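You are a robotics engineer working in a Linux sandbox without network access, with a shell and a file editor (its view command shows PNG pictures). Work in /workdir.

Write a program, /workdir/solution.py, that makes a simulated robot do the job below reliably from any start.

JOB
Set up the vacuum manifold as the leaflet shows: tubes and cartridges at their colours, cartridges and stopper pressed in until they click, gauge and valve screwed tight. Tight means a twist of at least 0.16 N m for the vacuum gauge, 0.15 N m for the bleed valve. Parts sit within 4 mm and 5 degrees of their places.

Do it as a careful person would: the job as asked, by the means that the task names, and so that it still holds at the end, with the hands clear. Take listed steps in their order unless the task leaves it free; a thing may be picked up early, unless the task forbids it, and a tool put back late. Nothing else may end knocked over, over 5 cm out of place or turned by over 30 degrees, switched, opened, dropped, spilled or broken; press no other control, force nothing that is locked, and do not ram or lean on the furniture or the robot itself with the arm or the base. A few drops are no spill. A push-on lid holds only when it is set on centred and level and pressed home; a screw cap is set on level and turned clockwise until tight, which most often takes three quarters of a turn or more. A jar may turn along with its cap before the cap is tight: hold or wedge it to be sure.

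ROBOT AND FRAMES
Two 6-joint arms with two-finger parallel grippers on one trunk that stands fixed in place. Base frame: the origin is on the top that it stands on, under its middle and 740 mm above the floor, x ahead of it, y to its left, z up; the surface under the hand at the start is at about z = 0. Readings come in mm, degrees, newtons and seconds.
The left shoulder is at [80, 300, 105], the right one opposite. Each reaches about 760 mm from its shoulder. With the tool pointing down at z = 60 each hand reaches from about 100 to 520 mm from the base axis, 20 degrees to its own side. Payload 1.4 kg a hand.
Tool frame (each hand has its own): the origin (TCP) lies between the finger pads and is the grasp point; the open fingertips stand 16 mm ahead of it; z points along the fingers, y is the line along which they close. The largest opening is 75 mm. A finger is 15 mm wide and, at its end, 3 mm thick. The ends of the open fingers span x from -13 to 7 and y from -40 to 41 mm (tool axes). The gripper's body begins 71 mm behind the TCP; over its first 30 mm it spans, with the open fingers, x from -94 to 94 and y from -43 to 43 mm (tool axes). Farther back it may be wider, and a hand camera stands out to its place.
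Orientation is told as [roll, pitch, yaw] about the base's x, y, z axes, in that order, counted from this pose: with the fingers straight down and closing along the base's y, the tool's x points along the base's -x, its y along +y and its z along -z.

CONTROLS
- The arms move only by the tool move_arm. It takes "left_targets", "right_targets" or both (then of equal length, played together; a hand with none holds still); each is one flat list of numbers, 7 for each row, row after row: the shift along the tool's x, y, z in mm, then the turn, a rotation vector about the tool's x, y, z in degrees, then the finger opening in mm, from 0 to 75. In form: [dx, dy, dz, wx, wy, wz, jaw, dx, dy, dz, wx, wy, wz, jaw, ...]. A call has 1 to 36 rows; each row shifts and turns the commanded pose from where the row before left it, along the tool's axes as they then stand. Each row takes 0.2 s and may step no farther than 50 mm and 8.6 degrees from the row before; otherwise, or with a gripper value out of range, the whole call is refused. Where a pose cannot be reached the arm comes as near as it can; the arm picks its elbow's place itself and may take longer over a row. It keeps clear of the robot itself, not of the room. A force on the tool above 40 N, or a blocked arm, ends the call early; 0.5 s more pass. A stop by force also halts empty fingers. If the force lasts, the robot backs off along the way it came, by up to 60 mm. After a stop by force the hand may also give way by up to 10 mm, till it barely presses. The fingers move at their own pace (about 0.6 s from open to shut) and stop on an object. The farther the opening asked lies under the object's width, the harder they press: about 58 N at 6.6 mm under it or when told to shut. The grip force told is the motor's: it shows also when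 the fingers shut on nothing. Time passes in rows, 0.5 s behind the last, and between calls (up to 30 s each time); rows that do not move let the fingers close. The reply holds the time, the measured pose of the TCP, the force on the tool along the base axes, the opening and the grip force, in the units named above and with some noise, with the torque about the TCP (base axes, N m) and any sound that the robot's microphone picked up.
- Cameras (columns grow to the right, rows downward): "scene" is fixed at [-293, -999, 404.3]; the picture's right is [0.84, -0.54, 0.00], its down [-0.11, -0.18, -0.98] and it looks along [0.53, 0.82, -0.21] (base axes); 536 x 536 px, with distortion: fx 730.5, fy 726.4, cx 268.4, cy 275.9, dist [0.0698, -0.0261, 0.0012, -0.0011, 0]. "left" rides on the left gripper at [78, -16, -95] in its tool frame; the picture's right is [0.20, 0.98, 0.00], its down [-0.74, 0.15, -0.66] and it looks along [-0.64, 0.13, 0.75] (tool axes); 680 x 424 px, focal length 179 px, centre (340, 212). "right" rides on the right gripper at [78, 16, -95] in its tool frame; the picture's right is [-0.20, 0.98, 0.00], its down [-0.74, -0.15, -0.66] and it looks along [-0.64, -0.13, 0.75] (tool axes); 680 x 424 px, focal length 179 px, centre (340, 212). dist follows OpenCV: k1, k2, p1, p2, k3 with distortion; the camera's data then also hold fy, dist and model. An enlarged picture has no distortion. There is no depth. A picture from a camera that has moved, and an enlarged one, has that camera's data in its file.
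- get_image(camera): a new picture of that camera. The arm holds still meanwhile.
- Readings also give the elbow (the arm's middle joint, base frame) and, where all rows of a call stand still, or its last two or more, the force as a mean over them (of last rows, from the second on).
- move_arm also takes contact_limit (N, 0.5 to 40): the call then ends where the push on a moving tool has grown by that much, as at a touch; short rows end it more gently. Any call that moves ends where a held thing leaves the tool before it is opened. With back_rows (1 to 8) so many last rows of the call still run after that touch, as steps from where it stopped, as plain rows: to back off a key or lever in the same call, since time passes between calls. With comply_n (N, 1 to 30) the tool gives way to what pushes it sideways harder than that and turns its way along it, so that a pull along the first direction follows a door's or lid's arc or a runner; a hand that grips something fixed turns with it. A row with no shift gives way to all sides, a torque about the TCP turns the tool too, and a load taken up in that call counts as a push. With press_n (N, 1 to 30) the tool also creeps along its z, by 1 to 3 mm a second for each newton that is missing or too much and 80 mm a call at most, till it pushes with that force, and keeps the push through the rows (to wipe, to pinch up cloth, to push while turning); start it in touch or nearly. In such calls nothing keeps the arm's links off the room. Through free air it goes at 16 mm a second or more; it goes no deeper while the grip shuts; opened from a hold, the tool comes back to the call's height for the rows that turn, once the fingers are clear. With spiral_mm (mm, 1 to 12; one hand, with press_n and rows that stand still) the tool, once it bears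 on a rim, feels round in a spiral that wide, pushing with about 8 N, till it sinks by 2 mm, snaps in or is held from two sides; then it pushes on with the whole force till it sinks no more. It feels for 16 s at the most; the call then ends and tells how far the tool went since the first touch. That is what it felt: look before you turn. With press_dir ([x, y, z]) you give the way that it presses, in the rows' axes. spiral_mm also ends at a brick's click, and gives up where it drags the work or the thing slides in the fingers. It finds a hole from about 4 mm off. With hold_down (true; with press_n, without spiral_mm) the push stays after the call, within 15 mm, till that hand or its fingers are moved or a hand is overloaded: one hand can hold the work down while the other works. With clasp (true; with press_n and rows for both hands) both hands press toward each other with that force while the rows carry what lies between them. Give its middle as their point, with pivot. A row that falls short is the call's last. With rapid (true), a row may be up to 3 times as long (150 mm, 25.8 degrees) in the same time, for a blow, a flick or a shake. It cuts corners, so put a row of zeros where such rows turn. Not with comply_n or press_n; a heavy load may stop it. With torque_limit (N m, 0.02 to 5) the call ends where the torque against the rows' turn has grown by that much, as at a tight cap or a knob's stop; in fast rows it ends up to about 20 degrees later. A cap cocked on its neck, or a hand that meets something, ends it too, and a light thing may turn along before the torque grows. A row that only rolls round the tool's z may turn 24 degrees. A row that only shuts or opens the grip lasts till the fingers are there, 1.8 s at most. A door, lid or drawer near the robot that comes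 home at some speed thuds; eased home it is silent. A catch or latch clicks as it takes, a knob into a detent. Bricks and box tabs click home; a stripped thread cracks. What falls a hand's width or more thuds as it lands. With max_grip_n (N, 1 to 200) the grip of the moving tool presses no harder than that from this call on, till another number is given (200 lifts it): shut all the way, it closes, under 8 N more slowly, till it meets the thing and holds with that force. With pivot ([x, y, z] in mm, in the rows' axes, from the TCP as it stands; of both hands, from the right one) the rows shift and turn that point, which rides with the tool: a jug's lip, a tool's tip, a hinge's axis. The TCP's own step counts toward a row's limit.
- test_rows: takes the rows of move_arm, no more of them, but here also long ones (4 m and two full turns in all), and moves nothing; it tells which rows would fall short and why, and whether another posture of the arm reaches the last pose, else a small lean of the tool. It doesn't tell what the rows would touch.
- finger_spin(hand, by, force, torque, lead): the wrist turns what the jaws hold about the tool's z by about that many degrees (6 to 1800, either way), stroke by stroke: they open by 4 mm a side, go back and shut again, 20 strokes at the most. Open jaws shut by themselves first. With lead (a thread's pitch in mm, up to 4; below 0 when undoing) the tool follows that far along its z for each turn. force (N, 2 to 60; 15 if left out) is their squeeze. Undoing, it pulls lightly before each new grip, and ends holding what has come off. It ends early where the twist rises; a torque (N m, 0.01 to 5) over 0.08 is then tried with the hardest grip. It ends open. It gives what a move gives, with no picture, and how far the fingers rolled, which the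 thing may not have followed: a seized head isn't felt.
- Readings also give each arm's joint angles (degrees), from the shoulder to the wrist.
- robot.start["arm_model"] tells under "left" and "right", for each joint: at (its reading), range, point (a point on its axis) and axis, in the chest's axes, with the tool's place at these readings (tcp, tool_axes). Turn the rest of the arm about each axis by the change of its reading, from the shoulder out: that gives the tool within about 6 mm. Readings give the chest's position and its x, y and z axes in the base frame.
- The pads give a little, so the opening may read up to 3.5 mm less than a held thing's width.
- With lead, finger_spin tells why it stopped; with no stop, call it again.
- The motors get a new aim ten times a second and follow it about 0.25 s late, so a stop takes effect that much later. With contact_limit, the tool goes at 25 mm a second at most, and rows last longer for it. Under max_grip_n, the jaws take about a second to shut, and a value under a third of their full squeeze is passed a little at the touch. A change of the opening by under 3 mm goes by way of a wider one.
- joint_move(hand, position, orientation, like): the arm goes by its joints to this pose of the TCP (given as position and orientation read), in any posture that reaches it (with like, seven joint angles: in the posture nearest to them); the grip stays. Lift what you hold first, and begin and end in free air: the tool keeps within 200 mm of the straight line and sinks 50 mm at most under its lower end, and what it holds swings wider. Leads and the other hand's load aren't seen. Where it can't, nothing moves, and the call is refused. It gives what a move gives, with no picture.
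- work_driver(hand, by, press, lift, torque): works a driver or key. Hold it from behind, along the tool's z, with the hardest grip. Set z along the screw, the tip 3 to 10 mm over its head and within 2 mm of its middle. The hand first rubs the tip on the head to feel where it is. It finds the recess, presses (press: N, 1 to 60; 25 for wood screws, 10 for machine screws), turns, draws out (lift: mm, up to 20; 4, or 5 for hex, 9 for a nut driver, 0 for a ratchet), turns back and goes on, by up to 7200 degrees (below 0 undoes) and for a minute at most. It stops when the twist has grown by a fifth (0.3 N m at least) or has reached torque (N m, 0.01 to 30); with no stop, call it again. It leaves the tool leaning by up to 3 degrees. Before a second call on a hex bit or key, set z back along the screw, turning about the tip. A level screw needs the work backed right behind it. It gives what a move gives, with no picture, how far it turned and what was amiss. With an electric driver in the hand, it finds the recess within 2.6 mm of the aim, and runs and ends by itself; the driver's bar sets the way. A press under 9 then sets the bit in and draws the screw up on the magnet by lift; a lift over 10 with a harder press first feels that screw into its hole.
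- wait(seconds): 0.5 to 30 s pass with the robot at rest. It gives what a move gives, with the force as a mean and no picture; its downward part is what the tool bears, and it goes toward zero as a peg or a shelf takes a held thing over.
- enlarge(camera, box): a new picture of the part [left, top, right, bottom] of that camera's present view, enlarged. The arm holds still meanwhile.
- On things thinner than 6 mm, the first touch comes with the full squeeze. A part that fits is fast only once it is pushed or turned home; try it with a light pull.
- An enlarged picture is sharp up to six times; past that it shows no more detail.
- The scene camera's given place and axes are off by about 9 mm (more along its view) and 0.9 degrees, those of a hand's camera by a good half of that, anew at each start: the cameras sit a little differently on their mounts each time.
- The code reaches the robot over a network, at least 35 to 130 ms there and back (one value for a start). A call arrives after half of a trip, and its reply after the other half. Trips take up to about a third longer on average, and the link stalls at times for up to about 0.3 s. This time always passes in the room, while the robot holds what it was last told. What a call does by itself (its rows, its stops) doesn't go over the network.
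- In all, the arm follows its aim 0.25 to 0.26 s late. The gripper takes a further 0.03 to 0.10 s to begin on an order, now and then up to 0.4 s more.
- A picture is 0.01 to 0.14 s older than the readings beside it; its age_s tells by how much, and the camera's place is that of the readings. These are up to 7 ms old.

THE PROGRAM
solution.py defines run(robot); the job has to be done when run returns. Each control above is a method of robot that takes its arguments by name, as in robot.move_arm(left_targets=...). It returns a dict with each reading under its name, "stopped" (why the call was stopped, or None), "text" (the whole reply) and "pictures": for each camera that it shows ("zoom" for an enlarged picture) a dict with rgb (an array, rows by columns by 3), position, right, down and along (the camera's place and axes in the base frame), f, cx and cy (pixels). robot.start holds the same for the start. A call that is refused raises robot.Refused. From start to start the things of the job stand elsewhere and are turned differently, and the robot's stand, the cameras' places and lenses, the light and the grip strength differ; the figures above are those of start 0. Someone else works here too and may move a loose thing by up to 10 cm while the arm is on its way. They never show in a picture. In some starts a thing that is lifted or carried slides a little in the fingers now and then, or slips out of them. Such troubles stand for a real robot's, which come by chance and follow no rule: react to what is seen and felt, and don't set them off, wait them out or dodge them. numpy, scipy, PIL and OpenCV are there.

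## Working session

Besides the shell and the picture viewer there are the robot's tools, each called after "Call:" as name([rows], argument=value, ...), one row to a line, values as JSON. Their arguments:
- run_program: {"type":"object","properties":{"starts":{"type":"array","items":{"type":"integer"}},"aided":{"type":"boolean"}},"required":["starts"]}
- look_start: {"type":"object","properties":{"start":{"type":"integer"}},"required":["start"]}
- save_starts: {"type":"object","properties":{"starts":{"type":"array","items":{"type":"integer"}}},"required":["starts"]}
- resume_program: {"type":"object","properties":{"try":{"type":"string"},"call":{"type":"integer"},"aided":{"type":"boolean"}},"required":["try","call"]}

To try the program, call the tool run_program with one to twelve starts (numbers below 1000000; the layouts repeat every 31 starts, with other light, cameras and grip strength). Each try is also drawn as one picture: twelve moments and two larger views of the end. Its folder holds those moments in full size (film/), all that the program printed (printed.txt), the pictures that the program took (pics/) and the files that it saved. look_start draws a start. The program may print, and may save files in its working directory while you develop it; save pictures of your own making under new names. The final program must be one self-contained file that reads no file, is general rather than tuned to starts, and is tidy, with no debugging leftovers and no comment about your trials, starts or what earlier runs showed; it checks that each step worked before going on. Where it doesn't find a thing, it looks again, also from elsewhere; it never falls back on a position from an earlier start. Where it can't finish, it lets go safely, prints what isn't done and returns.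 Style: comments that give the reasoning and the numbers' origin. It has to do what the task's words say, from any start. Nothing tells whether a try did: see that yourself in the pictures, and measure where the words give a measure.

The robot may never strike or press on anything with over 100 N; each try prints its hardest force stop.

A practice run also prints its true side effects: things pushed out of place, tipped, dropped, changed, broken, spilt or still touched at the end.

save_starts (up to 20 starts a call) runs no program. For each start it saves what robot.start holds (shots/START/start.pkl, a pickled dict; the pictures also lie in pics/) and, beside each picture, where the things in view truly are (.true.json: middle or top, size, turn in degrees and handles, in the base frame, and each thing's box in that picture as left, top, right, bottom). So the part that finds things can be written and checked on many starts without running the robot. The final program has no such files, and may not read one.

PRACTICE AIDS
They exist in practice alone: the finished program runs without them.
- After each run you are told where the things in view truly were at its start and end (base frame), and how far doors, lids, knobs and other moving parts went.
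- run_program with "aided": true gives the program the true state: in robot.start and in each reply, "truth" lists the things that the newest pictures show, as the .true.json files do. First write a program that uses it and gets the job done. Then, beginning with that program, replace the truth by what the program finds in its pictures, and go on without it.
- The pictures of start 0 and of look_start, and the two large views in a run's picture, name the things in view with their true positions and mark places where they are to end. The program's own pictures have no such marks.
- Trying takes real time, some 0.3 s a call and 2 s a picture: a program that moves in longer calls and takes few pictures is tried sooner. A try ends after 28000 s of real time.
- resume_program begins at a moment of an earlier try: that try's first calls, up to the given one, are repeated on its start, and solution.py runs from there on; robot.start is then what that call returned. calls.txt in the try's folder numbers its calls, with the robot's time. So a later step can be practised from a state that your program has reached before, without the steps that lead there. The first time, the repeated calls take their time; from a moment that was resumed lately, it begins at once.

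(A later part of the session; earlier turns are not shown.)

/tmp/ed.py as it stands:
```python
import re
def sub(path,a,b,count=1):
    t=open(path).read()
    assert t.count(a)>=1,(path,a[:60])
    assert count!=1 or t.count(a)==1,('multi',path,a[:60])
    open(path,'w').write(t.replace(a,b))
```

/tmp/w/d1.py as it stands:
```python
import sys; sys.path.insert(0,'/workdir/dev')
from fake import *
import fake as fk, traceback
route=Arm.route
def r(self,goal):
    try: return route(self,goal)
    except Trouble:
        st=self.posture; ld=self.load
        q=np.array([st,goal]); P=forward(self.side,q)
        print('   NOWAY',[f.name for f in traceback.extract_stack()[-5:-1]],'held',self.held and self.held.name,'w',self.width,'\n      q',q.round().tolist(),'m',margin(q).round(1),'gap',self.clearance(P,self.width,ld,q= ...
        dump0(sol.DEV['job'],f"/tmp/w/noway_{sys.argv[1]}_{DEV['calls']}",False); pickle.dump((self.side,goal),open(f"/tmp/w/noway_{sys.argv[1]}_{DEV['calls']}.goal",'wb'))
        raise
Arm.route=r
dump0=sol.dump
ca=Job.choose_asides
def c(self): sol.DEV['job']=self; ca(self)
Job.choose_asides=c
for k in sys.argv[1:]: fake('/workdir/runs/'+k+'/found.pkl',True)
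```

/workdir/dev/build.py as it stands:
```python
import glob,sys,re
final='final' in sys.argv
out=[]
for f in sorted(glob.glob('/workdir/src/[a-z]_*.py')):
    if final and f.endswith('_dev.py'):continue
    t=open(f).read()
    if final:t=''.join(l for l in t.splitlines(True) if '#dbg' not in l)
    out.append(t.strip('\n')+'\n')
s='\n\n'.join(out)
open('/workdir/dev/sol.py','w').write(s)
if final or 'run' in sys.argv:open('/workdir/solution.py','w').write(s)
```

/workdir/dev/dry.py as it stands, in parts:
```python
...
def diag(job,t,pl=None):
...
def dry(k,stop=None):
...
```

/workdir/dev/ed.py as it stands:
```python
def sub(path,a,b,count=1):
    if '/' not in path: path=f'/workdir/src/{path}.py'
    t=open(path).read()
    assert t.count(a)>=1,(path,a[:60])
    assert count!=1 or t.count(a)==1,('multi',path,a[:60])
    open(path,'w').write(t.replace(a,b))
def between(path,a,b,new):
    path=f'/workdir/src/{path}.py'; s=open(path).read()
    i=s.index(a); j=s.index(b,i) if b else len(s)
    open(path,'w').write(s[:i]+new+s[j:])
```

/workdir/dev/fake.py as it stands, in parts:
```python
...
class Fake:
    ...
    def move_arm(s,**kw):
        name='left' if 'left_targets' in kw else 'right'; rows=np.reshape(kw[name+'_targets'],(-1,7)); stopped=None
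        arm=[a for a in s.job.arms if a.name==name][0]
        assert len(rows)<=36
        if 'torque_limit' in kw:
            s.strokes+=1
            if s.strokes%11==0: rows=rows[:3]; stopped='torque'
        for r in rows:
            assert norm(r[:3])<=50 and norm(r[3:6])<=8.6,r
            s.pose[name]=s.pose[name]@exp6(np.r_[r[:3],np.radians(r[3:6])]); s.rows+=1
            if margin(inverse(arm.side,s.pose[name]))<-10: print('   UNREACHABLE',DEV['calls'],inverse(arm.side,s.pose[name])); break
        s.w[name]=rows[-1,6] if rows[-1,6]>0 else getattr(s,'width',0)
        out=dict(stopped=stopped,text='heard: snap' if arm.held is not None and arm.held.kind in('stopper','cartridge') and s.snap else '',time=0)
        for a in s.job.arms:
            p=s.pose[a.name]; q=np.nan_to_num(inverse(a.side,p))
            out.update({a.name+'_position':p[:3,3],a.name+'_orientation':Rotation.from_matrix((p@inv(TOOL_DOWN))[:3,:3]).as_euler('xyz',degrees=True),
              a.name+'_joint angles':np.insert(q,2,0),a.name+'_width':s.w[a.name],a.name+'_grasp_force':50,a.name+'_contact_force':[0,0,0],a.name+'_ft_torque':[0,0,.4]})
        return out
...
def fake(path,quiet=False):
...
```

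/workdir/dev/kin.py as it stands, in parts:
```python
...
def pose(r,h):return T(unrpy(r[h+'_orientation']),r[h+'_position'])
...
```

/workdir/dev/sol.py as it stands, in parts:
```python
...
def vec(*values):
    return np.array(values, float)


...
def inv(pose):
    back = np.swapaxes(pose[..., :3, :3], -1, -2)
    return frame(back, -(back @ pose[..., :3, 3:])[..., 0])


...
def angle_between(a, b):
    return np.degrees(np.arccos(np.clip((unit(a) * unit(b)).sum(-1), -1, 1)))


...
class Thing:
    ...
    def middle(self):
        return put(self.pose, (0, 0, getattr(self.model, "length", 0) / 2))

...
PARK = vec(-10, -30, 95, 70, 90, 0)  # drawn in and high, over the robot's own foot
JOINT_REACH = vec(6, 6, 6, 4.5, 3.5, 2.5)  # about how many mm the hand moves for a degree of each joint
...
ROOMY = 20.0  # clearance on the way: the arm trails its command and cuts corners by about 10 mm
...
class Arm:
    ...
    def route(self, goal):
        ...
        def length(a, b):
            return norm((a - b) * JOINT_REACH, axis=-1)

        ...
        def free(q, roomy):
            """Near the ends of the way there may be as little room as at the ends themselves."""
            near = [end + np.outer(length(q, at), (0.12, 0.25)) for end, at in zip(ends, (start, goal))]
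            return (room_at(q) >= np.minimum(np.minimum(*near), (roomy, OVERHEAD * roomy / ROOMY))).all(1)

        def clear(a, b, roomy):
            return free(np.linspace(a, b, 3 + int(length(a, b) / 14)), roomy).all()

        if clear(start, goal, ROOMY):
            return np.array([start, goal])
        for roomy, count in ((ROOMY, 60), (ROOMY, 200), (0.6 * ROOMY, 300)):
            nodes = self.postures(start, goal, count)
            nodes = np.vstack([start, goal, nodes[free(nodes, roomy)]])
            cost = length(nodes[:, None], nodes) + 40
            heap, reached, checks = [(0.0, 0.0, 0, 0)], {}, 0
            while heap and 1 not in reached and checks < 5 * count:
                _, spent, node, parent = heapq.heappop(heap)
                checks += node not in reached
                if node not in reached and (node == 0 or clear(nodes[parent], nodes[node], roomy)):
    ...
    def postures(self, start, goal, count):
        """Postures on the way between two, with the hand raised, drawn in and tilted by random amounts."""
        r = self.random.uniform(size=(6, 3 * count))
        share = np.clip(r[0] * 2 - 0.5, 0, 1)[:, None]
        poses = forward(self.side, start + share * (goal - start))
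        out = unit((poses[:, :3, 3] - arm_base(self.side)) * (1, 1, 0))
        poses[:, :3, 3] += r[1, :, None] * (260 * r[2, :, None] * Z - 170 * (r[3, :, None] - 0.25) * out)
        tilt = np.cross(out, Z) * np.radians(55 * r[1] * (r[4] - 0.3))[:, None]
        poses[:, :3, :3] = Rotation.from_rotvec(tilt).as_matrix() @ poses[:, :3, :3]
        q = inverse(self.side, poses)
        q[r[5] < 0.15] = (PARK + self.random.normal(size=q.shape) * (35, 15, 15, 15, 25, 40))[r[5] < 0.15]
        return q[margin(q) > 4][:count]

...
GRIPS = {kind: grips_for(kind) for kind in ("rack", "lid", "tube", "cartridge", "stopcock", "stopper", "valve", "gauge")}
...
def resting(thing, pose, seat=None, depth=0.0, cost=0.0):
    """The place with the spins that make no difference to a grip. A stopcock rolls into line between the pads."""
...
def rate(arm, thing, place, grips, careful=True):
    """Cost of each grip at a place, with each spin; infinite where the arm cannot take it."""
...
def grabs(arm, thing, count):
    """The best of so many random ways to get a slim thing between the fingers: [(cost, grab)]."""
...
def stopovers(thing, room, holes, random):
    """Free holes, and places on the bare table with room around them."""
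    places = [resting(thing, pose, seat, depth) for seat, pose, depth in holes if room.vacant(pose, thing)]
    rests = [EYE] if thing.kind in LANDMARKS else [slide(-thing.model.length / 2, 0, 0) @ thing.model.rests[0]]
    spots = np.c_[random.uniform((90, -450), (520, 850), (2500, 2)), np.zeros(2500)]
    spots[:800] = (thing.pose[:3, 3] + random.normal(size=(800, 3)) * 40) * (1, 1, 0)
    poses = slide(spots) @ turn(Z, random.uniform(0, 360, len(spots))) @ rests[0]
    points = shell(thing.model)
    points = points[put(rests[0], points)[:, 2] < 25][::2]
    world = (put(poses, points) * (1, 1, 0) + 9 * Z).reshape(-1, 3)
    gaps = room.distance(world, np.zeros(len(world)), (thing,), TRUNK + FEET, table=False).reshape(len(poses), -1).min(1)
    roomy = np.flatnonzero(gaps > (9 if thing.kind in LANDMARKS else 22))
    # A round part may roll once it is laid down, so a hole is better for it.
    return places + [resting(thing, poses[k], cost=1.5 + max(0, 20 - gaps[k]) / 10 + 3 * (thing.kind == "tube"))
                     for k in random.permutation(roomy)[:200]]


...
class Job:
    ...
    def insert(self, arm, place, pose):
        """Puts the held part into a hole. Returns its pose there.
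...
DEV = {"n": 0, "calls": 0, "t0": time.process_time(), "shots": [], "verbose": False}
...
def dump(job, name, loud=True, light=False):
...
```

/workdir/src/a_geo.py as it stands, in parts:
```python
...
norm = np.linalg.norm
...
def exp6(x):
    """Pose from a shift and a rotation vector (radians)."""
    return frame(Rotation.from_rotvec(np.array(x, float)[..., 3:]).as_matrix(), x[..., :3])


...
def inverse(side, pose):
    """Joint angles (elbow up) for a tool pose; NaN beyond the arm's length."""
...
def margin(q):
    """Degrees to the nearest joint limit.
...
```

```bash
cd /workdir && cat > /tmp/w/e2.py <<'EOF'
import sys; sys.path.insert(0,'/workdir/dev')
from ed import *
sub('f_arm','''            near = [end + np.outer(length(q, at), (0.12, 0.25)) for end, at in zip(ends, (start, goal))]
''','''            growth = vec(0.12, 0.25) * (roomy / ROOMY) ** 1.5
            near = [end + np.outer(length(q, at), growth) for end, at in zip(ends, (start, goal))]
''')
sub('f_arm','''((ROOMY, 60), (ROOMY, 200), (0.6 * ROOMY, 300)):''','''((ROOMY, 60), (ROOMY, 200), (0.65 * ROOMY, 300), (0.4 * ROOMY, 400)):''')
sub('f_arm','''        q[r[5] < 0.15] = (PARK + self.random.normal(size=q.shape) * (35, 15, 15, 15, 25, 40))[r[5] < 0.15]
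''','''        # Some more lie around the parking posture, and some close around the ends.
        noise, parked, close = self.random.normal(size=q.shape), r[5] < 0.15, r[5] > 0.75
        q[parked] = (PARK + noise * (35, 15, 15, 15, 25, 40))[parked]
        q[close] = (np.where(share < 0.5, start, goal) + noise * (15 + 70 * r[1, :, None]) / JOINT_REACH)[close]
''')
sub('/tmp/w/d1.py','''        dump0(sol.DEV['job'],f"/tmp/w/noway_{sys.argv[1]}_{DEV['calls']}",False); pickle.dump((self.side,goal),open(f"/tmp/w/noway_{sys.argv[1]}_{DEV['calls']}.goal",'wb'))
''','')
sub('/tmp/w/d1.py','''    try: return route(self,goal)
''','''    try:
        t=time.time(); p=route(self,goal)
        if time.time()-t>2.5: print('   slow route',round(time.time()-t,1),len(p),self.held and self.held.name)
        return p
''')
EOF
python3 /tmp/w/e2.py && python3 dev/build.py
(timeout 550 python3 /tmp/w/d1.py 026_start13 017_start9 > /tmp/w/f1.txt 2>&1 & timeout 550 python3 /tmp/w/d1.py 026_start11 026_start10 > /tmp/w/f2.txt 2>&1; wait; cat /tmp/w/f1.txt /tmp/w/f2.txt | cut -c1-260)
```

```text
  210 valve cost 15.0 right slant 0 w 0 at [ 358. -198.   13.]
  325 stopcock cost 10.2 left slant 103 w 22 at [179.  13.   7.]
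  487 stopcock cost 19.5 right slant 0 w 0 at [498.   6.   7.]
   UNREACHABLE 534 [ 71.5   nan   nan   nan 124.5  50.1]
   UNREACHABLE 535 [ 29.7 -41.1  81.4  13.   93.2  75.7]
   UNREACHABLE 536 [ 29.6 -41.6  82.1  13.   93.2  67.7]
   UNREACHABLE 538 [ 37.3 -58.5 113.7   2.2  80.3  67.2]
   UNREACHABLE 539 [  82.4  -21.4  102.1  -49.3  125.1 -129. ]
   UNREACHABLE 540 [  84.9  -19.2   98.6  -54.7  121.3 -136.5]
   UNREACHABLE 541 [  85.   -22.1  102.5  -53.3  120.1 -136.1]
   UNREACHABLE 542 [  85.    -9.1  106.3 -100.   132.1  -95.4]
543 the right arm was stopped on its way: None
   UNREACHABLE 546 [ 89.1  16.4 119.9  -9.   79.8 128.3]
   UNREACHABLE 547 [ 91.2  18.1 118.1  -8.5  74.8 131.1]
   UNREACHABLE 548 [ 91.6  16.6 118.5  -9.2  74.3 131.3]
   UNREACHABLE 549 [ 89.9 -47.6 118.1 102.9 116.4 124.5]
   UNREACHABLE 550 [ 99.8 -45.8 117.4 104.4 117.3 133.5]
550 the right arm was stopped on its way: None
   UNREACHABLE 551 [108.4 -44.1 116.6 105.6 118.2 141.2]
   UNREACHABLE 552 [108.3 -47.8 119.9 104.7 117.5 145.9]
   UNREACHABLE 553 [116.6 -45.8 119.1 105.5 118.5 153.4]
   UNREACHABLE 554 [ 96.8 -47.6 117.6 103.4 117.1 135.3]
   UNREACHABLE 555 [105.8 -45.8 116.7 104.8 118.3 143.6]
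555 the right arm was stopped on its way: None
   UNREACHABLE 556 [113.7 -44.  115.8 105.8 119.4 150.7]
   UNREACHABLE 557 [103.7 -44.9 115.2 105.7 118.6 148.1]
   UNREACHABLE 558 [110.7 -43.1 114.1 106.4 119.7 154.4]
   UNREACHABLE 559 [130.5 -43.5 116.5 118.7 114.  177.3]
   UNREACHABLE 560 [ 135.1  -41.6  115.6  118.   114.6 -179. ]
   UNREACHABLE 561 [ 132.9  -40.9  115.7  115.9  116.2 -178.1]
   UNREACHABLE 562 [ 141.8  -40.2  116.8  117.8  111.9 -162.1]
562 the right arm was stopped on its way: None
   UNREACHABLE 563 [ 143.3  -38.4  115.5  116.6  113.4 -161.2]
   UNREACHABLE 564 [ 139.5  -37.6  115.2  114.4  115.4 -158.7]
   UNREACHABLE 565 [ 147.2  -36.8  116.2  115.2  110.7 -144.4]
   UNREACHABLE 566 [ 147.   -35.1  114.5  114.1  112.7 -144.6]
   UNREACHABLE 567 [ 143.9  -33.6  113.5  111.9  113.8 -141.6]
   UNREACHABLE 568 [ 143.9  -33.6  113.5  111.9  113.8 -141.6]
   UNREACHABLE 569 [ 144.   -31.9  111.5  111.2  115.7 -141.4]
   UNREACHABLE 570 [ 139.6  -30.8  111.4  109.4  117.5 -139. ]
   UNREACHABLE 571 [ 143.3  -28.8  108.9  111.5  115.3 -132.8]
571 the right arm was stopped on its way: None
   UNREACHABLE 572 [ 143.3  -27.1  106.6  111.4  117.2 -132.3]
   UNREACHABLE 573 [ 139.6  -26.3  105.6  109.9  119.  -129.8]
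   UNREACHABLE 574 [ 139.6  -26.3  105.6  109.9  119.  -129.8]
   UNREACHABLE 575 [ 140.   -24.8  103.1  110.2  121.  -128.7]
   UNREACHABLE 576 [ 135.7  -23.9  102.6  108.3  123.5 -126.9]
   UNREACHABLE 577 [ 136.4  -22.5  100.   109.1  125.4 -125.3]
   UNREACHABLE 578 [ 132.6  -21.9   98.9  107.9  127.2 -123.1]
   UNREACHABLE 579 [ 132.6  -21.9   98.9  107.9  127.2 -123.1]
579 the right arm was stopped on its way: None
   UNREACHABLE 580 [ 133.5  -20.6   96.4  109.2  129.1 -121. ]
   UNREACHABLE 581 [ 128.9  -20.1   95.5  107.9  131.  -119.7]
   UNREACHABLE 582 [ 127.1  -17.8   93.6  104.5  134.5 -117. ]
   UNREACHABLE 583 [ 128.4  -16.7   91.2  106.5  136.4 -114.1]
   UNREACHABLE 584 [ 123.6  -16.7   90.6  105.7  137.6 -112.6]
   UNREACHABLE 585 [ 123.6  -16.7   90.6  105.7  137.6 -112.6]
   UNREACHABLE 586 [ 124.9  -15.7   88.4  108.   139.4 -109.2]
   UNREACHABLE 587 [ 120.2  -15.9   87.3  107.5  139.5 -108. ]
   UNREACHABLE 588 [ 119.4  -17.4   90.3   99.2  141.1 -108.2]
588 the right arm was stopped on its way: None
   UNREACHABLE 589 [ 120.9  -16.7   88.5  101.6  143.  -104.5]
   UNREACHABLE 590 [ 116.4  -17.2   89.1  100.9  142.3 -102.1]
   UNREACHABLE 591 [117.3 -14.7  88.1 100.4 141.  -94. ]
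   UNREACHABLE 592 [118.6 -14.1  86.6 102.9 142.8 -90.1]
   UNREACHABLE 593 [113.6 -15.   86.7 102.4 142.7 -88.8]
   UNREACHABLE 594 [113.6 -15.   86.7 102.4 142.7 -88.8]
   UNREACHABLE 595 [115.  -14.4  85.5 105.1 144.4 -84.5]
   UNREACHABLE 596 [109.9 -15.2  85.8 104.3 143.8 -83.4]
597 the right arm was stopped on its way: None
   UNREACHABLE 598 [120.9 -11.5  81.3 104.5 163.7 -67.4]
   UNREACHABLE 599 [116.4  -8.   80.9 110.7 165.9 -60.9]
   UNREACHABLE 601 [113.1  -6.8  79.3  98.  172.7 -62.3]
   UNREACHABLE 602 [108.3 -16.2 119.9 -88.8 177.7 138.5]
   UNREACHABLE 603 [107.4 -16.3 116.6 -78.9 175.  151.6]
   UNREACHABLE 604 [ 108.5   -8.2  112.  -110.2  174.1  125.4]
   UNREACHABLE 605 [104.9 -10.2 112.1 -98.4 166.6 134.9]
   UNREACHABLE 606 [100.9 -11.7 112.9 -91.1 167.  139. ]
606 the right arm was stopped on its way: None
   UNREACHABLE 607 [102.9 -13.1 113.9 -92.4 168.3 135.4]
   UNREACHABLE 608 [ 104.    -4.1  108.2 -119.2  168.8  119.4]
   UNREACHABLE 609 [ 100.5   -8.5  113.8 -100.1  170.3  133.1]
   UNREACHABLE 610 [ 102.4   -9.5  114.4 -102.6  171.5  128.3]
   UNREACHABLE 611 [ 103.2    0.5  105.9 -129.9  171.6  110.3]
   UNREACHABLE 612 [  99.7   -5.   113.9 -106.9  173.4  128.9]
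   UNREACHABLE 613 [ 101.5   -5.6  113.9 -111.   174.5  122.5]
   UNREACHABLE 614 [102.1   5.  102.7 219.8 174.5 100.6]
   UNREACHABLE 615 [  98.5   -3.3  114.9 -107.7  176.4  130.2]
615 the right arm was stopped on its way: None
   UNREACHABLE 616 [ 100.1   -3.1  114.2 -114.6  177.5  121. ]
   UNREACHABLE 617 [100.6  -7.6 120.9 -99.1 177.  130.7]
   UNREACHABLE 618 [ 96.9 -18.  121.9 -41.2 175.7 172.4]
   UNREACHABLE 619 [ 98.   -9.9 123.6 -86.8 176.3 138.4]
   UNREACHABLE 620 [  96.1    1.   115.  -126.4  173.1   98.3]
   UNREACHABLE 621 [ 92.1  -9.9 125.3 -88.7 174.6 129.1]
   UNREACHABLE 622 [  93.2   -2.6  121.2 -115.8  173.9  106.9]
   UNREACHABLE 623 [  90.7   -1.6  118.5 -118.4  167.6  102.5]
   UNREACHABLE 624 [  86.4   -5.   121.5 -106.7  168.1  107.9]
624 the right arm was stopped on its way: None
   UNREACHABLE 625 [  87.4   -1.7  119.3 -118.1  167.1   99.4]
   UNREACHABLE 626 [  85.8    0.   116.  -122.6  160.9   92.3]
   UNREACHABLE 627 [  81.6   -2.2  118.5 -114.2  161.7   95. ]
   UNREACHABLE 628 [  82.5    0.   117.1 -121.3  160.5   90.4]
   UNREACHABLE 629 [  81.4    1.3  114.  -123.   152.8   87.3]
   UNREACHABLE 630 [  77.5    0.1  114.6 -119.1  153.1   86. ]
   UNREACHABLE 631 [  78.3    1.8  113.6 -124.   151.7   83.7]
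   UNREACHABLE 632 [  76.4    1.4  112.2 -119.3  145.3   89.3]
   UNREACHABLE 633 [  72.3    0.5  112.6 -119.   146.2   88.4]
633 the right arm was stopped on its way: None
   UNREACHABLE 634 [  74.1   -1.2  114.4 -119.5  147.2   85.4]
   UNREACHABLE 635 [  74.5    2.1  112.  -130.6  145.4   82.3]
   UNREACHABLE 636 [  71.3    2.2  113.9 -122.4  146.1   86.2]
   UNREACHABLE 637 [  72.     3.8  113.  -126.4  144.8   84.8]
   UNREACHABLE 638 [  69.5    3.7  110.4 -119.7  138.4   93.3]
   UNREACHABLE 639 [  65.6    2.6  110.6 -119.2  139.5   92.6]
   UNREACHABLE 640 [  67.2    0.7  113.3 -119.5  140.3   90.3]
   UNREACHABLE 641 [  67.4    3.6  110.4 -129.   138.6   88.4]
   UNREACHABLE 642 [  64.9    4.6  111.  -121.9  138.3   90.8]
642 the right arm was stopped on its way: None
   UNREACHABLE 643 [  66.5    2.7  113.7 -122.2  139.1   88.5]
   UNREACHABLE 644 [  66.6    5.5  110.8 -131.5  137.2   86.7]
   UNREACHABLE 645 [  64.1    6.6  111.3 -124.6  136.9   89. ]
   UNREACHABLE 646 [  65.6    4.7  114.1 -124.8  137.7   86.7]
   UNREACHABLE 647 [  65.8    7.5  111.1 -133.9  135.8   85. ]
   UNREACHABLE 648 [  63.1    8.7  111.5 -127.1  135.6   87.2]
   UNREACHABLE 649 [  64.7    6.9  114.4 -127.4  136.4   84.9]
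   UNREACHABLE 650 [  64.7    9.3  110.9 -135.5  134.3   83.5]
   UNREACHABLE 651 [  62.3   10.9  111.1 -128.9  133.8   85.7]
651 the right arm was stopped on its way: None
   UNREACHABLE 652 [  63.8    9.1  114.  -129.2  134.6   83.5]
   UNREACHABLE 653 [  63.9   11.5  110.5 -137.   132.5   82.1]
   UNREACHABLE 654 [  61.4   13.2  110.5 -130.5  132.    84.1]
   UNREACHABLE 655 [  62.9   11.4  113.5 -130.9  132.8   82. ]
   UNREACHABLE 656 [  63.1   14.5  110.5 -140.1  130.9   80.4]
   UNREACHABLE 657 [  60.4   16.1  110.7 -133.8  130.8   82.4]
   UNREACHABLE 658 [  61.9   14.3  113.8 -134.2  131.6   80.2]
   UNREACHABLE 659 [  62.1   17.4  110.6 -143.2  129.6   78.8]
   UNREACHABLE 660 [  59.3   19.1  110.8 -137.   129.5   80.7]
660 the right arm was stopped on its way: None
   UNREACHABLE 661 [  60.7   17.4  113.8 -137.4  130.3   78.5]
   UNREACHABLE 662 [  60.9   20.5  110.6 -146.1  128.3   77.1]
   UNREACHABLE 663 [  58.    22.3  110.7 -140.   128.2   79.1]
   UNREACHABLE 664 [  59.5   20.6  113.8 -140.4  129.    77. ]
   UNREACHABLE 665 [  59.6   23.1  110.3 -148.3  126.9   75.7]
   UNREACHABLE 666 [  56.9   25.4  110.  -142.2  126.6   77.7]
   UNREACHABLE 667 [  58.4   23.7  113.1 -142.7  127.4   75.6]
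   UNREACHABLE 668 [  58.5   26.2  109.6 -150.3  125.2   74.4]
   UNREACHABLE 669 [  55.8   28.6  109.1 -144.3  124.9   76.3]
669 the right arm was stopped on its way: None
   UNREACHABLE 670 [  57.2   27.   112.3 -144.8  125.7   74.3]
   UNREACHABLE 671 [  57.3   29.4  108.8 -152.3  123.5   73.1]
   UNREACHABLE 672 [  54.6   32.1  108.  -146.2  123.1   75. ]
   UNREACHABLE 673 [  56.    30.5  111.3 -146.8  123.9   73. ]
   UNREACHABLE 674 [  56.1   32.9  107.6 -154.1  121.6   71.8]
   UNREACHABLE 675 [  53.4   35.7  106.7 -148.   121.2   73.7]
   UNREACHABLE 676 [  54.7   34.2  110.  -148.7  122.    71.7]
   UNREACHABLE 677 [  54.8   36.5  106.3 -155.7  119.6   70.6]
   UNREACHABLE 678 [  52.    39.5  105.2 -149.8  119.2   72.5]
678 the right arm was stopped on its way: None
   UNREACHABLE 679 [  53.4   38.   108.6 -150.5  120.1   70.4]
   UNREACHABLE 680 [  53.5   40.2  104.8 -157.3  117.6   69.4]
   UNREACHABLE 681 [  50.6   43.3  103.5 -151.3  117.2   71.2]
   UNREACHABLE 682 [  52.    41.8  106.9 -152.1  118.1   69.2]
   UNREACHABLE 683 [  52.1   44.1  103.1 -158.7  115.5   68.2]
   UNREACHABLE 684 [  49.2   47.2  101.6 -152.9  115.1   69.9]
   UNREACHABLE 685 [  49.7   48.5   99.7 -154.5  114.2   70. ]
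   UNREACHABLE 686 [  50.8   51.1   89.9 -153.3  111.4   70.6]
   UNREACHABLE 687 [  48.1   54.4   87.4 -147.2  110.8   71.7]
687 the right arm was stopped on its way: None
   UNREACHABLE 688 [  49.4   52.7   91.7 -148.4  111.6   69.7]
   UNREACHABLE 689 [  49.4   55.1   87.2 -154.3  109.1   69. ]
   UNREACHABLE 690 [  47.    58.7   84.3 -148.4  108.7   69.9]
   UNREACHABLE 691 [  48.2   57.    88.7 -149.7  109.5   67.9]
   UNREACHABLE 692 [  48.2   59.4   84.  -155.4  106.8   67.2]
   UNREACHABLE 693 [  45.7   63.    80.9 -149.4  106.5   68.1]
   UNREACHABLE 694 [  47.    61.4   85.4 -150.7  107.3   66.1]
   UNREACHABLE 695 [  47.    63.8   80.5 -156.2  104.6   65.4]
   UNREACHABLE 696 [  44.4   67.5   77.1 -150.2  104.4   66.2]
696 the right arm was stopped on its way: None
   UNREACHABLE 697 [  45.7   65.9   81.7 -151.6  105.2   64.2]
   UNREACHABLE 698 [  45.7   68.4   76.6 -156.8  102.4   63.5]
   UNREACHABLE 699 [  42.7   71.6   73.8 -151.1  102.5   64.4]
   UNREACHABLE 700 [  44.    70.    78.6 -152.5  103.3   62.4]
   UNREACHABLE 701 [  44.1   73.2   72.4 -157.7  101.    61.6]
   UNREACHABLE 702 [  39.7   71.5   76.7 -154.5  102.2   61.9]
   UNREACHABLE 703 [  40.2   73.    73.9 -155.2  101.3   62.2]
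   UNREACHABLE 704 [  40.4   70.2   73.3 -156.1  100.2   63.3]
   UNREACHABLE 705 [  39.4   75.9   65.8 -148.9   98.8   63.6]
705 the right arm was stopped on its way: None
   UNREACHABLE 706 [  40.7   74.1   71.2 -150.6   99.5   61.6]
   UNREACHABLE 707 [  40.7   77.6   64.2 -155.2   97.2   61. ]
   UNREACHABLE 708 [  36.6   77.    67.3 -151.9   98.4   61.3]
   UNREACHABLE 709 [  37.8   75.3   72.4 -153.5   99.1   59.3]
   UNREACHABLE 710 [  37.9   78.7   65.6 -158.1   96.6   58.7]
   UNREACHABLE 711 [  33.6   77.    70.4 -155.4   97.9   59. ]
   UNREACHABLE 712 [  34.1   78.5   67.2 -155.9   97.1   59.3]
   UNREACHABLE 713 [  34.4   75.3   68.2 -158.2   96.    60.4]
   UNREACHABLE 714 [  33.8   81.7   59.  -150.1   94.4   60.4]
714 the right arm was stopped on its way: None
   UNREACHABLE 715 [  35.    79.7   64.8 -152.1   95.    58.3]
   UNREACHABLE 716 [  35.    83.6   56.9 -156.    92.6   57.9]
   UNREACHABLE 717 [  31.3   85.2   56.7 -151.5   93.6   58.4]
   UNREACHABLE 718 [  32.5   83.2   62.6 -153.5   94.2   56.3]
   UNREACHABLE 719 [  32.6   88.3   52.7 -156.7   92.3   55.8]
   UNREACHABLE 720 [  28.6   88.4   55.2 -153.5   93.5   56.3]
   NOWAY ['face_front', 'p', 'pick', 'travel'] held None w 22.0 
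      q [[27.0, 89.0, 55.0, -153.0, 92.0, 60.0], [-75.0, -30.0, 95.0, 70.0, 90.0, 0.0]] m [-65.1  18. ] gap [-85.3  40. ] noload [-85.3  40. ] low [-17.8 274.3] pos [[455.0, -61.0, 188.0], [118.0, -516.0, 291.0]]
720 the right arm has no clear way
   NOWAY ['face_front', 'p', 'pick', 'travel'] held None w 22.0 
      q [[27.0, 89.0, 55.0, -153.0, 92.0, 60.0], [-75.0, -30.0, 95.0, 70.0, 90.0, 0.0]] m [-65.1  18. ] gap [-85.3  40. ] noload [-85.3  40. ] low [-17.8 274.3] pos [[455.0, -61.0, 188.0], [118.0, -516.0, 291.0]]
720 the right arm has no clear way
   NOWAY ['face_front', 'p', 'pick', 'travel'] held None w 22.0 
      q [[27.0, 89.0, 55.0, -153.0, 92.0, 60.0], [-75.0, -30.0, 95.0, 70.0, 90.0, 0.0]] m [-65.1  18. ] gap [-85.3  40. ] noload [-85.3  40. ] low [-17.8 274.3] pos [[455.0, -61.0, 188.0], [118.0, -516.0, 291.0]]
720 the right arm has no clear way
   NOWAY ['face_front', 'p', 'pick', 'travel'] held None w 22.0 
      q [[27.0, 89.0, 55.0, -153.0, 92.0, 60.0], [-75.0, -30.0, 95.0, 70.0, 90.0, 0.0]] m [-65.1  18. ] gap [-85.3  40. ] noload [-85.3  40. ] low [-17.8 274.3] pos [[455.0, -61.0, 188.0], [118.0, -516.0, 291.0]]
720 the right arm has no clear way
   NOWAY ['face_front', 'p', 'pick', 'travel'] held None w 22.0 
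      q [[27.0, 89.0, 55.0, -153.0, 92.0, 60.0], [-75.0, -30.0, 95.0, 70.0, 90.0, 0.0]] m [-65.1  18. ] gap [-85.3  40. ] noload [-85.3  40. ] low [-17.8 274.3] pos [[455.0, -61.0, 188.0], [118.0, -516.0, 291.0]]
720 the right arm has no clear way
   NOWAY ['face_front', 'p', 'pick', 'travel'] held None w 22.0 
      q [[27.0, 89.0, 55.0, -153.0, 92.0, 60.0], [-75.0, -30.0, 95.0, 70.0, 90.0, 0.0]] m [-65.1  18. ] gap [-85.3  40. ] noload [-85.3  40. ] low [-17.8 274.3] pos [[455.0, -61.0, 188.0], [118.0, -516.0, 291.0]]
720 the right arm has no clear way
   NOWAY ['face_front', 'p', 'pick', 'travel'] held None w 22.0 
      q [[27.0, 89.0, 55.0, -153.0, 92.0, 60.0], [-75.0, -30.0, 95.0, 70.0, 90.0, 0.0]] m [-65.1  18. ] gap [-85.3  40. ] noload [-85.3  40. ] low [-17.8 274.3] pos [[455.0, -61.0, 188.0], [118.0, -516.0, 291.0]]
720 the right arm has no clear way
   NOWAY ['face_front', 'p', 'pick', 'travel'] held None w 22.0 
      q [[27.0, 89.0, 55.0, -153.0, 92.0, 60.0], [-75.0, -30.0, 95.0, 70.0, 90.0, 0.0]] m [-65.1  18. ] gap [-85.3  40. ] noload [-85.3  40. ] low [-17.8 274.3] pos [[455.0, -61.0, 188.0], [118.0, -516.0, 291.0]]
720 the right arm has no clear way
   NOWAY ['face_front', 'p', 'pick', 'travel'] held None w 22.0 
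      q [[27.0, 89.0, 55.0, -153.0, 92.0, 60.0], [-75.0, -30.0, 95.0, 70.0, 90.0, 0.0]] m [-65.1  18. ] gap [-85.3  40. ] noload [-85.3  40. ] low [-17.8 274.3] pos [[455.0, -61.0, 188.0], [118.0, -516.0, 291.0]]
720 the right arm has no clear way
   NOWAY ['face_front', 'p', 'pick', 'travel'] held None w 22.0 
      q [[27.0, 89.0, 55.0, -153.0, 92.0, 60.0], [-75.0, -30.0, 95.0, 70.0, 90.0, 0.0]] m [-65.1  18. ] gap [-85.3  40. ] noload [-85.3  40. ] low [-17.8 274.3] pos [[455.0, -61.0, 188.0], [118.0, -516.0, 291.0]]
720 the right arm has no clear way
   NOWAY ['face_front', 'p', 'pick', 'travel'] held None w 22.0 
      q [[27.0, 89.0, 55.0, -153.0, 92.0, 60.0], [-75.0, -30.0, 95.0, 70.0, 90.0, 0.0]] m [-65.1  18. ] gap [-85.3  40. ] noload [-85.3  40. ] low [-17.8 274.3] pos [[455.0, -61.0, 188.0], [118.0, -516.0, 291.0]]
720 the right arm has no clear way
   NOWAY ['face_front', 'p', 'pick', 'travel'] held None w 22.0 
      q [[27.0, 89.0, 55.0, -153.0, 92.0, 60.0], [-75.0, -30.0, 95.0, 70.0, 90.0, 0.0]] m [-65.1  18. ] gap [-85.3  40. ] noload [-85.3  40. ] low [-17.8 274.3] pos [[455.0, -61.0, 188.0], [118.0, -516.0, 291.0]]
720 the right arm has no clear way
   NOWAY ['face_front', 'p', 'pick', 'travel'] held None w 22.0 
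      q [[27.0, 89.0, 55.0, -153.0, 92.0, 60.0], [-75.0, -30.0, 95.0, 70.0, 90.0, 0.0]] m [-65.1  18. ] gap [-85.3  40. ] noload [-85.3  40. ] low [-17.8 274.3] pos [[455.0, -61.0, 188.0], [118.0, -516.0, 291.0]]
720 the right arm has no clear way
   NOWAY ['face_front', 'p', 'pick', 'travel'] held None w 22.0 
      q [[27.0, 89.0, 55.0, -153.0, 92.0, 60.0], [-75.0, -30.0, 95.0, 70.0, 90.0, 0.0]] m [-65.1  18. ] gap [-85.3  40. ] noload [-85.3  40. ] low [-17.8 274.3] pos [[455.0, -61.0, 188.0], [118.0, -516.0, 291.0]]
720 the right arm has no clear way
   NOWAY ['face_front', 'p', 'pick', 'travel'] held None w 22.0 
      q [[27.0, 89.0, 55.0, -153.0, 92.0, 60.0], [-75.0, -30.0, 95.0, 70.0, 90.0, 0.0]] m [-65.1  18. ] gap [-85.3  40. ] noload [-85.3  40. ] low [-17.8 274.3] pos [[455.0, -61.0, 188.0], [118.0, -516.0, 291.0]]
720 the right arm has no clear way
   NOWAY ['face_front', 'p', 'pick', 'travel'] held None w 22.0 
      q [[27.0, 89.0, 55.0, -153.0, 92.0, 60.0], [-75.0, -30.0, 95.0, 70.0, 90.0, 0.0]] m [-65.1  18. ] gap [-85.3  40. ] noload [-85.3  40. ] low [-17.8 274.3] pos [[455.0, -61.0, 188.0], [118.0, -516.0, 291.0]]
720 the right arm has no clear way
   NOWAY ['face_front', 'p', 'pick', 'travel'] held None w 22.0 
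      q [[27.0, 89.0, 55.0, -153.0, 92.0, 60.0], [-75.0, -30.0, 95.0, 70.0, 90.0, 0.0]] m [-65.1  18. ] gap [-85.3  40. ] noload [-85.3  40. ] low [-17.8 274.3] pos [[455.0, -61.0, 188.0], [118.0, -516.0, 291.0]]
720 the right arm has no clear way
   NOWAY ['face_front', 'p', 'pick', 'travel'] held None w 22.0 
      q [[27.0, 89.0, 55.0, -153.0, 92.0, 60.0], [-75.0, -30.0, 95.0, 70.0, 90.0, 0.0]] m [-65.1  18. ] gap [-85.3  40. ] noload [-85.3  40. ] low [-17.8 274.3] pos [[455.0, -61.0, 188.0], [118.0, -516.0, 291.0]]
720 the right arm has no clear way
   NOWAY ['face_front', 'p', 'pick', 'travel'] held None w 22.0 
      q [[27.0, 89.0, 55.0, -153.0, 92.0, 60.0], [-75.0, -30.0, 95.0, 70.0, 90.0, 0.0]] m [-65.1  18. ] gap [-85.3  40. ] noload [-85.3  40. ] low [-17.8 274.3] pos [[455.0, -61.0, 188.0], [118.0, -516.0, 291.0]]
720 the right arm has no clear way
   NOWAY ['face_front', 'p', 'pick', 'travel'] held None w 22.0 
      q [[27.0, 89.0, 55.0, -153.0, 92.0, 60.0], [-75.0, -30.0, 95.0, 70.0, 90.0, 0.0]] m [-65.1  18. ] gap [-85.3  40. ] noload [-85.3  40. ] low [-17.8 274.3] pos [[455.0, -61.0, 188.0], [118.0, -516.0, 291.0]]
720 the right arm has no clear way
   NOWAY ['face_front', 'p', 'pick', 'travel'] held None w 22.0 
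      q [[27.0, 89.0, 55.0, -153.0, 92.0, 60.0], [-75.0, -30.0, 95.0, 70.0, 90.0, 0.0]] m [-65.1  18. ] gap [-85.3  40. ] noload [-85.3  40. ] low [-17.8 274.3] pos [[455.0, -61.0, 188.0], [118.0, -516.0, 291.0]]
720 the right arm has no clear way
   NOWAY ['face_front', 'p', 'pick', 'travel'] held None w 22.0 
      q [[27.0, 89.0, 55.0, -153.0, 92.0, 60.0], [-75.0, -30.0, 95.0, 70.0, 90.0, 0.0]] m [-65.1  18. ] gap [-85.3  40. ] noload [-85.3  40. ] low [-17.8 274.3] pos [[455.0, -61.0, 188.0], [118.0, -516.0, 291.0]]
720 the right arm has no clear way
   NOWAY ['face_front', 'p', 'pick', 'travel'] held None w 22.0 
      q [[27.0, 89.0, 55.0, -153.0, 92.0, 60.0], [-75.0, -30.0, 95.0, 70.0, 90.0, 0.0]] m [-65.1  18. ] gap [-85.3  40. ] noload [-85.3  40. ] low [-17.8 274.3] pos [[455.0, -61.0, 188.0], [118.0, -516.0, 291.0]]
720 the right arm has no clear way
   NOWAY ['face_front', 'p', 'pick', 'travel'] held None w 22.0 
      q [[27.0, 89.0, 55.0, -153.0, 92.0, 60.0], [-75.0, -30.0, 95.0, 70.0, 90.0, 0.0]] m [-65.1  18. ] gap [-85.3  40. ] noload [-85.3  40. ] low [-17.8 274.3] pos [[455.0, -61.0, 188.0], [118.0, -516.0, 291.0]]
720 the right arm has no clear way
   NOWAY ['face_front', 'p', 'pick', 'travel'] held None w 22.0 
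      q [[27.0, 89.0, 55.0, -153.0, 92.0, 60.0], [-75.0, -30.0, 95.0, 70.0, 90.0, 0.0]] m [-65.1  18. ] gap [-85.3  40. ] noload [-85.3  40. ] low [-17.8 274.3] pos [[455.0, -61.0, 188.0], [118.0, -516.0, 291.0]]
720 the right arm has no clear way
   NOWAY ['face_front', 'p', 'pick', 'travel'] held None w 22.0 
      q [[27.0, 89.0, 55.0, -153.0, 92.0, 60.0], [-75.0, -30.0, 95.0, 70.0, 90.0, 0.0]] m [-65.1  18. ] gap [-85.3  40. ] noload [-85.3  40. ] low [-17.8 274.3] pos [[455.0, -61.0, 188.0], [118.0, -516.0, 291.0]]
720 the right arm has no clear way
   NOWAY ['face_front', 'p', 'pick', 'travel'] held None w 22.0 
      q [[27.0, 89.0, 55.0, -153.0, 92.0, 60.0], [-75.0, -30.0, 95.0, 70.0, 90.0, 0.0]] m [-65.1  18. ] gap [-85.3  40. ] noload [-85.3  40. ] low [-17.8 274.3] pos [[455.0, -61.0, 188.0], [118.0, -516.0, 291.0]]
720 the right arm has no clear way
   NOWAY ['face_front', 'p', 'pick', 'travel'] held None w 22.0 
      q [[27.0, 89.0, 55.0, -153.0, 92.0, 60.0], [-75.0, -30.0, 95.0, 70.0, 90.0, 0.0]] m [-65.1  18. ] gap [-85.3  40. ] noload [-85.3  40. ] low [-17.8 274.3] pos [[455.0, -61.0, 188.0], [118.0, -516.0, 291.0]]
720 the right arm has no clear way
   NOWAY ['face_front', 'p', 'pick', 'travel'] held None w 22.0 
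      q [[27.0, 89.0, 55.0, -153.0, 92.0, 60.0], [-75.0, -30.0, 95.0, 70.0, 90.0, 0.0]] m [-65.1  18. ] gap [-85.3  40. ] noload [-85.3  40. ] low [-17.8 274.3] pos [[455.0, -61.0, 188.0], [118.0, -516.0, 291.0]]
720 the right arm has no clear way
   NOWAY ['face_front', 'p', 'pick', 'travel'] held None w 22.0 
      q [[27.0, 89.0, 55.0, -153.0, 92.0, 60.0], [-75.0, -30.0, 95.0, 70.0, 90.0, 0.0]] m [-65.1  18. ] gap [-85.3  40. ] noload [-85.3  40. ] low [-17.8 274.3] pos [[455.0, -61.0, 188.0], [118.0, -516.0, 291.0]]
720 the right arm has no clear way
   NOWAY ['face_front', 'p', 'pick', 'travel'] held None w 22.0 
      q [[27.0, 89.0, 55.0, -153.0, 92.0, 60.0], [-75.0, -30.0, 95.0, 70.0, 90.0, 0.0]] m [-65.1  18. ] gap [-85.3  40. ] noload [-85.3  40. ] low [-17.8 274.3] pos [[455.0, -61.0, 188.0], [118.0, -516.0, 291.0]]
720 the right arm has no clear way
STOP the stopcock does not get into its place
026_start13 calls 720 rows 3539 cpu 180
224 no grip takes the gauge
225 SKIP no grip takes the gauge [152. -24.  25.]
  225 stopcock cost 12.0 left slant 0 w 0 at [457. 123.   7.]
  272 stopcock cost 11.5 left slant 0 w 0 at [471. 177.   5.]
  377 stopcock cost 11.7 left slant 0 w 0 at [219. 344.   7.]
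  498 green cartridge cost 19.1 right slant 115 w 16 at [ 379. -240.    8.]
  514 green cartridge cost 12.0 left slant 62 w 16 at [185. 155.   9.]
  532 yellow cartridge cost 27.7 left slant 0 w 0 at [430.  25.   8.]
  548 yellow cartridge cost 12.6 left slant 62 w 16 at [384. 485.   9.]
  565 purple cartridge cost 26.5 right slant 0 w 0 at [347. -39.   8.]
017_start9 calls 603 rows 2967 cpu 109
  288 stopcock cost 22.2 left slant 0 w 0 at [427. -66.   7.]
  376 stopper cost 12.6 right slant 0 w 0 at [ 136. -278.    7.]
  443 stopcock cost 12.1 right slant 0 w 0 at [ 539. -299.    6.]
   NOWAY ['advance', 'deliver', 'bring', 'travel'] held stopcock w 21 
      q [[126.0, -13.0, 148.0, 57.0, 115.0, -63.0], [73.0, 14.0, 88.0, 51.0, 148.0, 59.0]] m [26.6 19.7] gap [21.3 14. ] noload [23.1 16.2] low [ 14.3 142.7] pos [[82.0, -148.0, 33.0], [297.0, 50.0, 183.0]]
468 the right arm has no clear way
   slow route 2.7 5 stopcock
  558 yellow cartridge cost 18.0 right slant 0 w 0 at [ 367. -153.    9.]
   slow route 2.9 6 yellow cartridge
026_start11 calls 612 rows 3466 cpu 81
  304 stopcock cost 11.5 right slant 92 w 22 at [ 521. -223.    6.]
   slow route 2.6 4 stopcock
  352 stopcock cost 11.5 right slant 0 w 0 at [ 153. -282.    7.]
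  408 stopcock cost 21.1 right slant 0 w 0 at [247. -55.   7.]
  504 stopper cost 12.6 right slant 0 w 0 at [ 133. -362.    7.]
  575 purple cartridge cost 17.3 right slant 0 w 0 at [ 347. -211.    9.]
  607 yellow cartridge cost 15.6 right slant 127 w 16 at [346. -91.   9.]
  641 green cartridge cost 11.0 right slant -50 w 16 at [ 365. -320.    9.]
   slow route 13.5 12 green cartridge
026_start10 calls 665 rows 3821 cpu 101
```

```bash
cd /workdir && cat > /tmp/w/e3.py <<'EOF'
import sys; sys.path.insert(0,'/workdir/dev')
from ed import *
sub('/workdir/dev/fake.py','''            s.pose[name]=s.pose[name]@exp6(np.r_[r[:3],np.radians(r[3:6])]); s.rows+=1
            if margin(inverse(arm.side,s.pose[name]))<-10: print('   UNREACHABLE',DEV['calls'],inverse(arm.side,s.pose[name])); break
''','''            nxt=s.pose[name]@exp6(np.r_[r[:3],np.radians(r[3:6])]); s.rows+=1
            if margin(inverse(arm.side,nxt))<-10:
                print('   UNREACHABLE',DEV['calls'],inverse(arm.side,s.pose[name]),[f.name for f in traceback.extract_stack()[-8:-2]],nxt[:3,3].round(),margin(inverse(arm.side,s.pose[name]))); stopped='out of reach'; break
            s.pose[name]=nxt
''')
sub('h_plan','''    spots = np.c_[random.uniform((90, -450), (520, 850), (2500, 2)), np.zeros(2500)]
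    spots[:800] = (thing.pose[:3, 3] + random.normal(size=(800, 3)) * 40) * (1, 1, 0)
''','''    spots = np.c_[random.uniform((150, -450), (520, 850), (2500, 2)), np.zeros(2500)]
    spots[:800] = (thing.pose[:3, 3] + random.normal(size=(800, 3)) * 40) * (1, 1, 0)
    spots = spots[norm(np.maximum(abs(spots) - (60, 100, 0), 0), axis=1) > 110]  # close to the trunk the arms are cramped
''')
EOF
python3 /tmp/w/e3.py && python3 dev/build.py
(timeout 550 python3 /tmp/w/d1.py 026_start13 2>&1 | head -30 > /tmp/w/f1.txt  & timeout 550 python3 dev/dry.py 9 > /tmp/w/f2.txt 2>&1; wait; cat /tmp/w/f1.txt /tmp/w/f2.txt | cut -c1-260); grep -n "def margin" -A16 src/a_geo.py; grep -n "def gauge_model" -A14 src/c_parts.py
```

```text
  210 valve cost 15.3 left slant 0 w 0 at [ 358. -198.   13.]
  320 stopcock cost 10.2 left slant 103 w 22 at [179.  13.   7.]
   slow route 3.1 10 None
   slow route 2.6 4 stopcock
   slow route 2.5 5 stopcock
  485 stopcock cost 19.9 left slant 0 w 0 at [498.   6.   7.]
   slow route 6.2 6 stopcock
   UNREACHABLE 532 [ 70.6  48.6  26.1  80.2 123.5  48.6] ['advance', 'face_front', 'leave', 'line', 'follow', 'send'] [283. 159. 191.] 4.071899974068639
  596 yellow cartridge cost 18.8 right slant 103 w 16 at [443.  18.   9.]
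  612 yellow cartridge cost 10.9 left slant -42 w 16 at [206.  47.   9.]
  631 blue cartridge cost 15.6 right slant 83 w 16 at [ 366. -148.    9.]
026_start13 calls 668 rows 3873 cpu 97
9 FAIL gauge [152. -24.  25.] hd 42
9 stopc(457,123) 12 G5 3s; stopc(471,177) 11 G4 2s; stopc(219,344) 11 G3 3s; cartr(379,-240) 20 11s; cartr(430,25) 28 G10 8s; cartr(347,-39) 27 G12 17s
204:def margin(q):
205-    """Degrees to the nearest joint limit.
206-
207-    The elbow also keeps off its stretched position (13.8), and the wrist off the first joint's axis.
208-    """
209-    low = np.maximum(JOINT_LOW, vec(-148, -88, 22, -88, 12, -118))
210-    high = np.minimum(JOINT_HIGH, vec(173, 118, 175, 88, 168, 118))
211-    a, b, c = np.radians(np.moveaxis(np.cumsum(q[..., 1:4], -1), -1, 0))
212-    out = 20 + UPPER_ARM * np.sin(a) + FOREARM * np.sin(b) - FOREARM_RISE * np.cos(b) + WRIST * np.sin(c)
213-    return np.nan_to_num(np.minimum(np.minimum(q - low, high - q).min(-1), (out - 55) / 3), nan=-99)
214-
215-
216-def nominal_camera(side):
217-    """Pose of the hand's camera in the tool frame, from the robot's description."""
218-    u, _, v = np.linalg.svd(np.array([[0.203 * side, 0.9792, 0], [-0.7384, 0.153 * side, -0.6568],
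219-                                      [-0.6432, 0.1332 * side, 0.7541]]).T)
220-    return frame(u @ v, (78.3, -16.3 * side, -94.7))
153:def gauge_model():
154-    m = Model(1.2)
155-    m.cone(0, 1.8, 4.0, 4.95, rims=(1, 0))
156-    m.cone(1.8, 10, 4.95, rims=(0, 0))
157-    m.cone(10, 30, 7.6, rims=(0, 0))
158-    m.cone(30, 32, 19, 21, rims=(1, 1))
159-    m.cone(32, 52, 21, rims=(0, 1))
160-    m.cone(52, 54, 21, 19, rims=(0, 1))
161-    return slim(m, 54, [(21, 90, 0), (54, 180, 0)], ("black", 42, 1200), (0.012, 0.012))
162-
163-
164-def finger_model(side):
165-    """Outline of the fully open fingers, in the frame of the nominal camera."""
166-    m, back = Model(0.8), inv(nominal_camera(side))
167-    for s in (1, -1):
```

```bash
cd /workdir && cat > /tmp/w/d2.py <<'EOF'
import sys; sys.path.insert(0,'/workdir/dev')
from dry import *
job,t=dry(9,lambda t:t.kind=='gauge')
print(t.pose.round(2),t.seat)
pl=resting(t,t.pose,t.seat,t.depth)
for arm in job.arms:
    c=rate(arm,t,pl,GRIPS['gauge']).min(1)
    print(arm.name,[(g.slant,round(x,1)) for g,x in zip(GRIPS['gauge'],c) if np.isfinite(x)])
    print([(round(c,1),g.opening,angle_between((t.pose@inv(g.pose))[:3,2],-Z).round()) for c,g in grabs(arm,t,16000)])
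print(diag(job,t))
for o in job.room.things:
    if norm(o.middle-t.middle)<200: print(o.name,o.middle.round())
EOF
python3 /tmp/w/d2.py 2>&1 | tail -30 | cut -c1-300; grep -n "TRUNK =" -A4 src/*.py;  grep -n "FEET =" -A4 src/*.py
```

```text
[[ -1.   -0.    0.  151.6]
 [  0.    1.    0.  -24.4]
 [ -0.    0.   -1.   51.6]
 [  0.    0.    0.    1. ]] None
left [(167, np.float64(0.6)), (180, np.float64(0.8)), (193, np.float64(0.9)), (206, np.float64(1.1)), (219, np.float64(1.3))]
[(np.float64(0.0), np.float64(28.0), np.float64(43.0)), (np.float64(0.0), np.float64(56.0), np.float64(8.0)), (np.float64(0.0), np.float64(52.0), np.float64(12.0)), (np.float64(0.0), np.float64(52.0), np.float64(23.0)), (np.float64(0.0), np.float64(28.0), np.float64(20.0)), (np.float64(0.1), np.floa
right [(167, np.float64(0.6)), (180, np.float64(0.8)), (193, np.float64(0.9)), (206, np.float64(1.1)), (219, np.float64(1.3))]
[(np.float64(0.0), np.float64(28.0), np.float64(53.0)), (np.float64(0.0), np.float64(28.0), np.float64(4.0)), (np.float64(0.0), np.float64(52.0), np.float64(3.0)), (np.float64(0.0), np.float64(52.0), np.float64(28.0)), (np.float64(0.0), np.float64(28.0), np.float64(41.0)), (np.float64(0.1), np.float
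(np.float64(2.267790140068059), 'l', 180, 140, 'm', 24, 'gap', [10, 14, 15], 'low', 2.6)
block [288. -70.   1.]
stopcock [186.  24.   6.]
stopper [  89. -115.    8.]
purple cartridge [347. -39.   8.]
stopcock [ 121. -189.    6.]
gauge [152. -24.  25.]
src/e_room.py:76:TRUNK = [(slide(66, y, 75), vec(48, 48, 75), 48.0) for y in (300, -300)] + [(slide(-10, 0, 300), vec(62, 62, 300), 62.0)]
src/e_room.py-77-FEET = [(slide(59, y, 0), vec(38, 101, 5), 0.0) for y in (300, -300)]  # the plates that the columns stand on
src/e_room.py-78-
src/e_room.py-79-
src/e_room.py-80-def bulk_distance(points, radii, bulk, far=FAR):
src/e_room.py:77:FEET = [(slide(59, y, 0), vec(38, 101, 5), 0.0) for y in (300, -300)]  # the plates that the columns stand on
src/e_room.py-78-
src/e_room.py-79-
src/e_room.py-80-def bulk_distance(points, radii, bulk, far=FAR):
src/e_room.py-81-    """Distance from each ball to the nearest of the rounded boxes; true up to half of far."""
```

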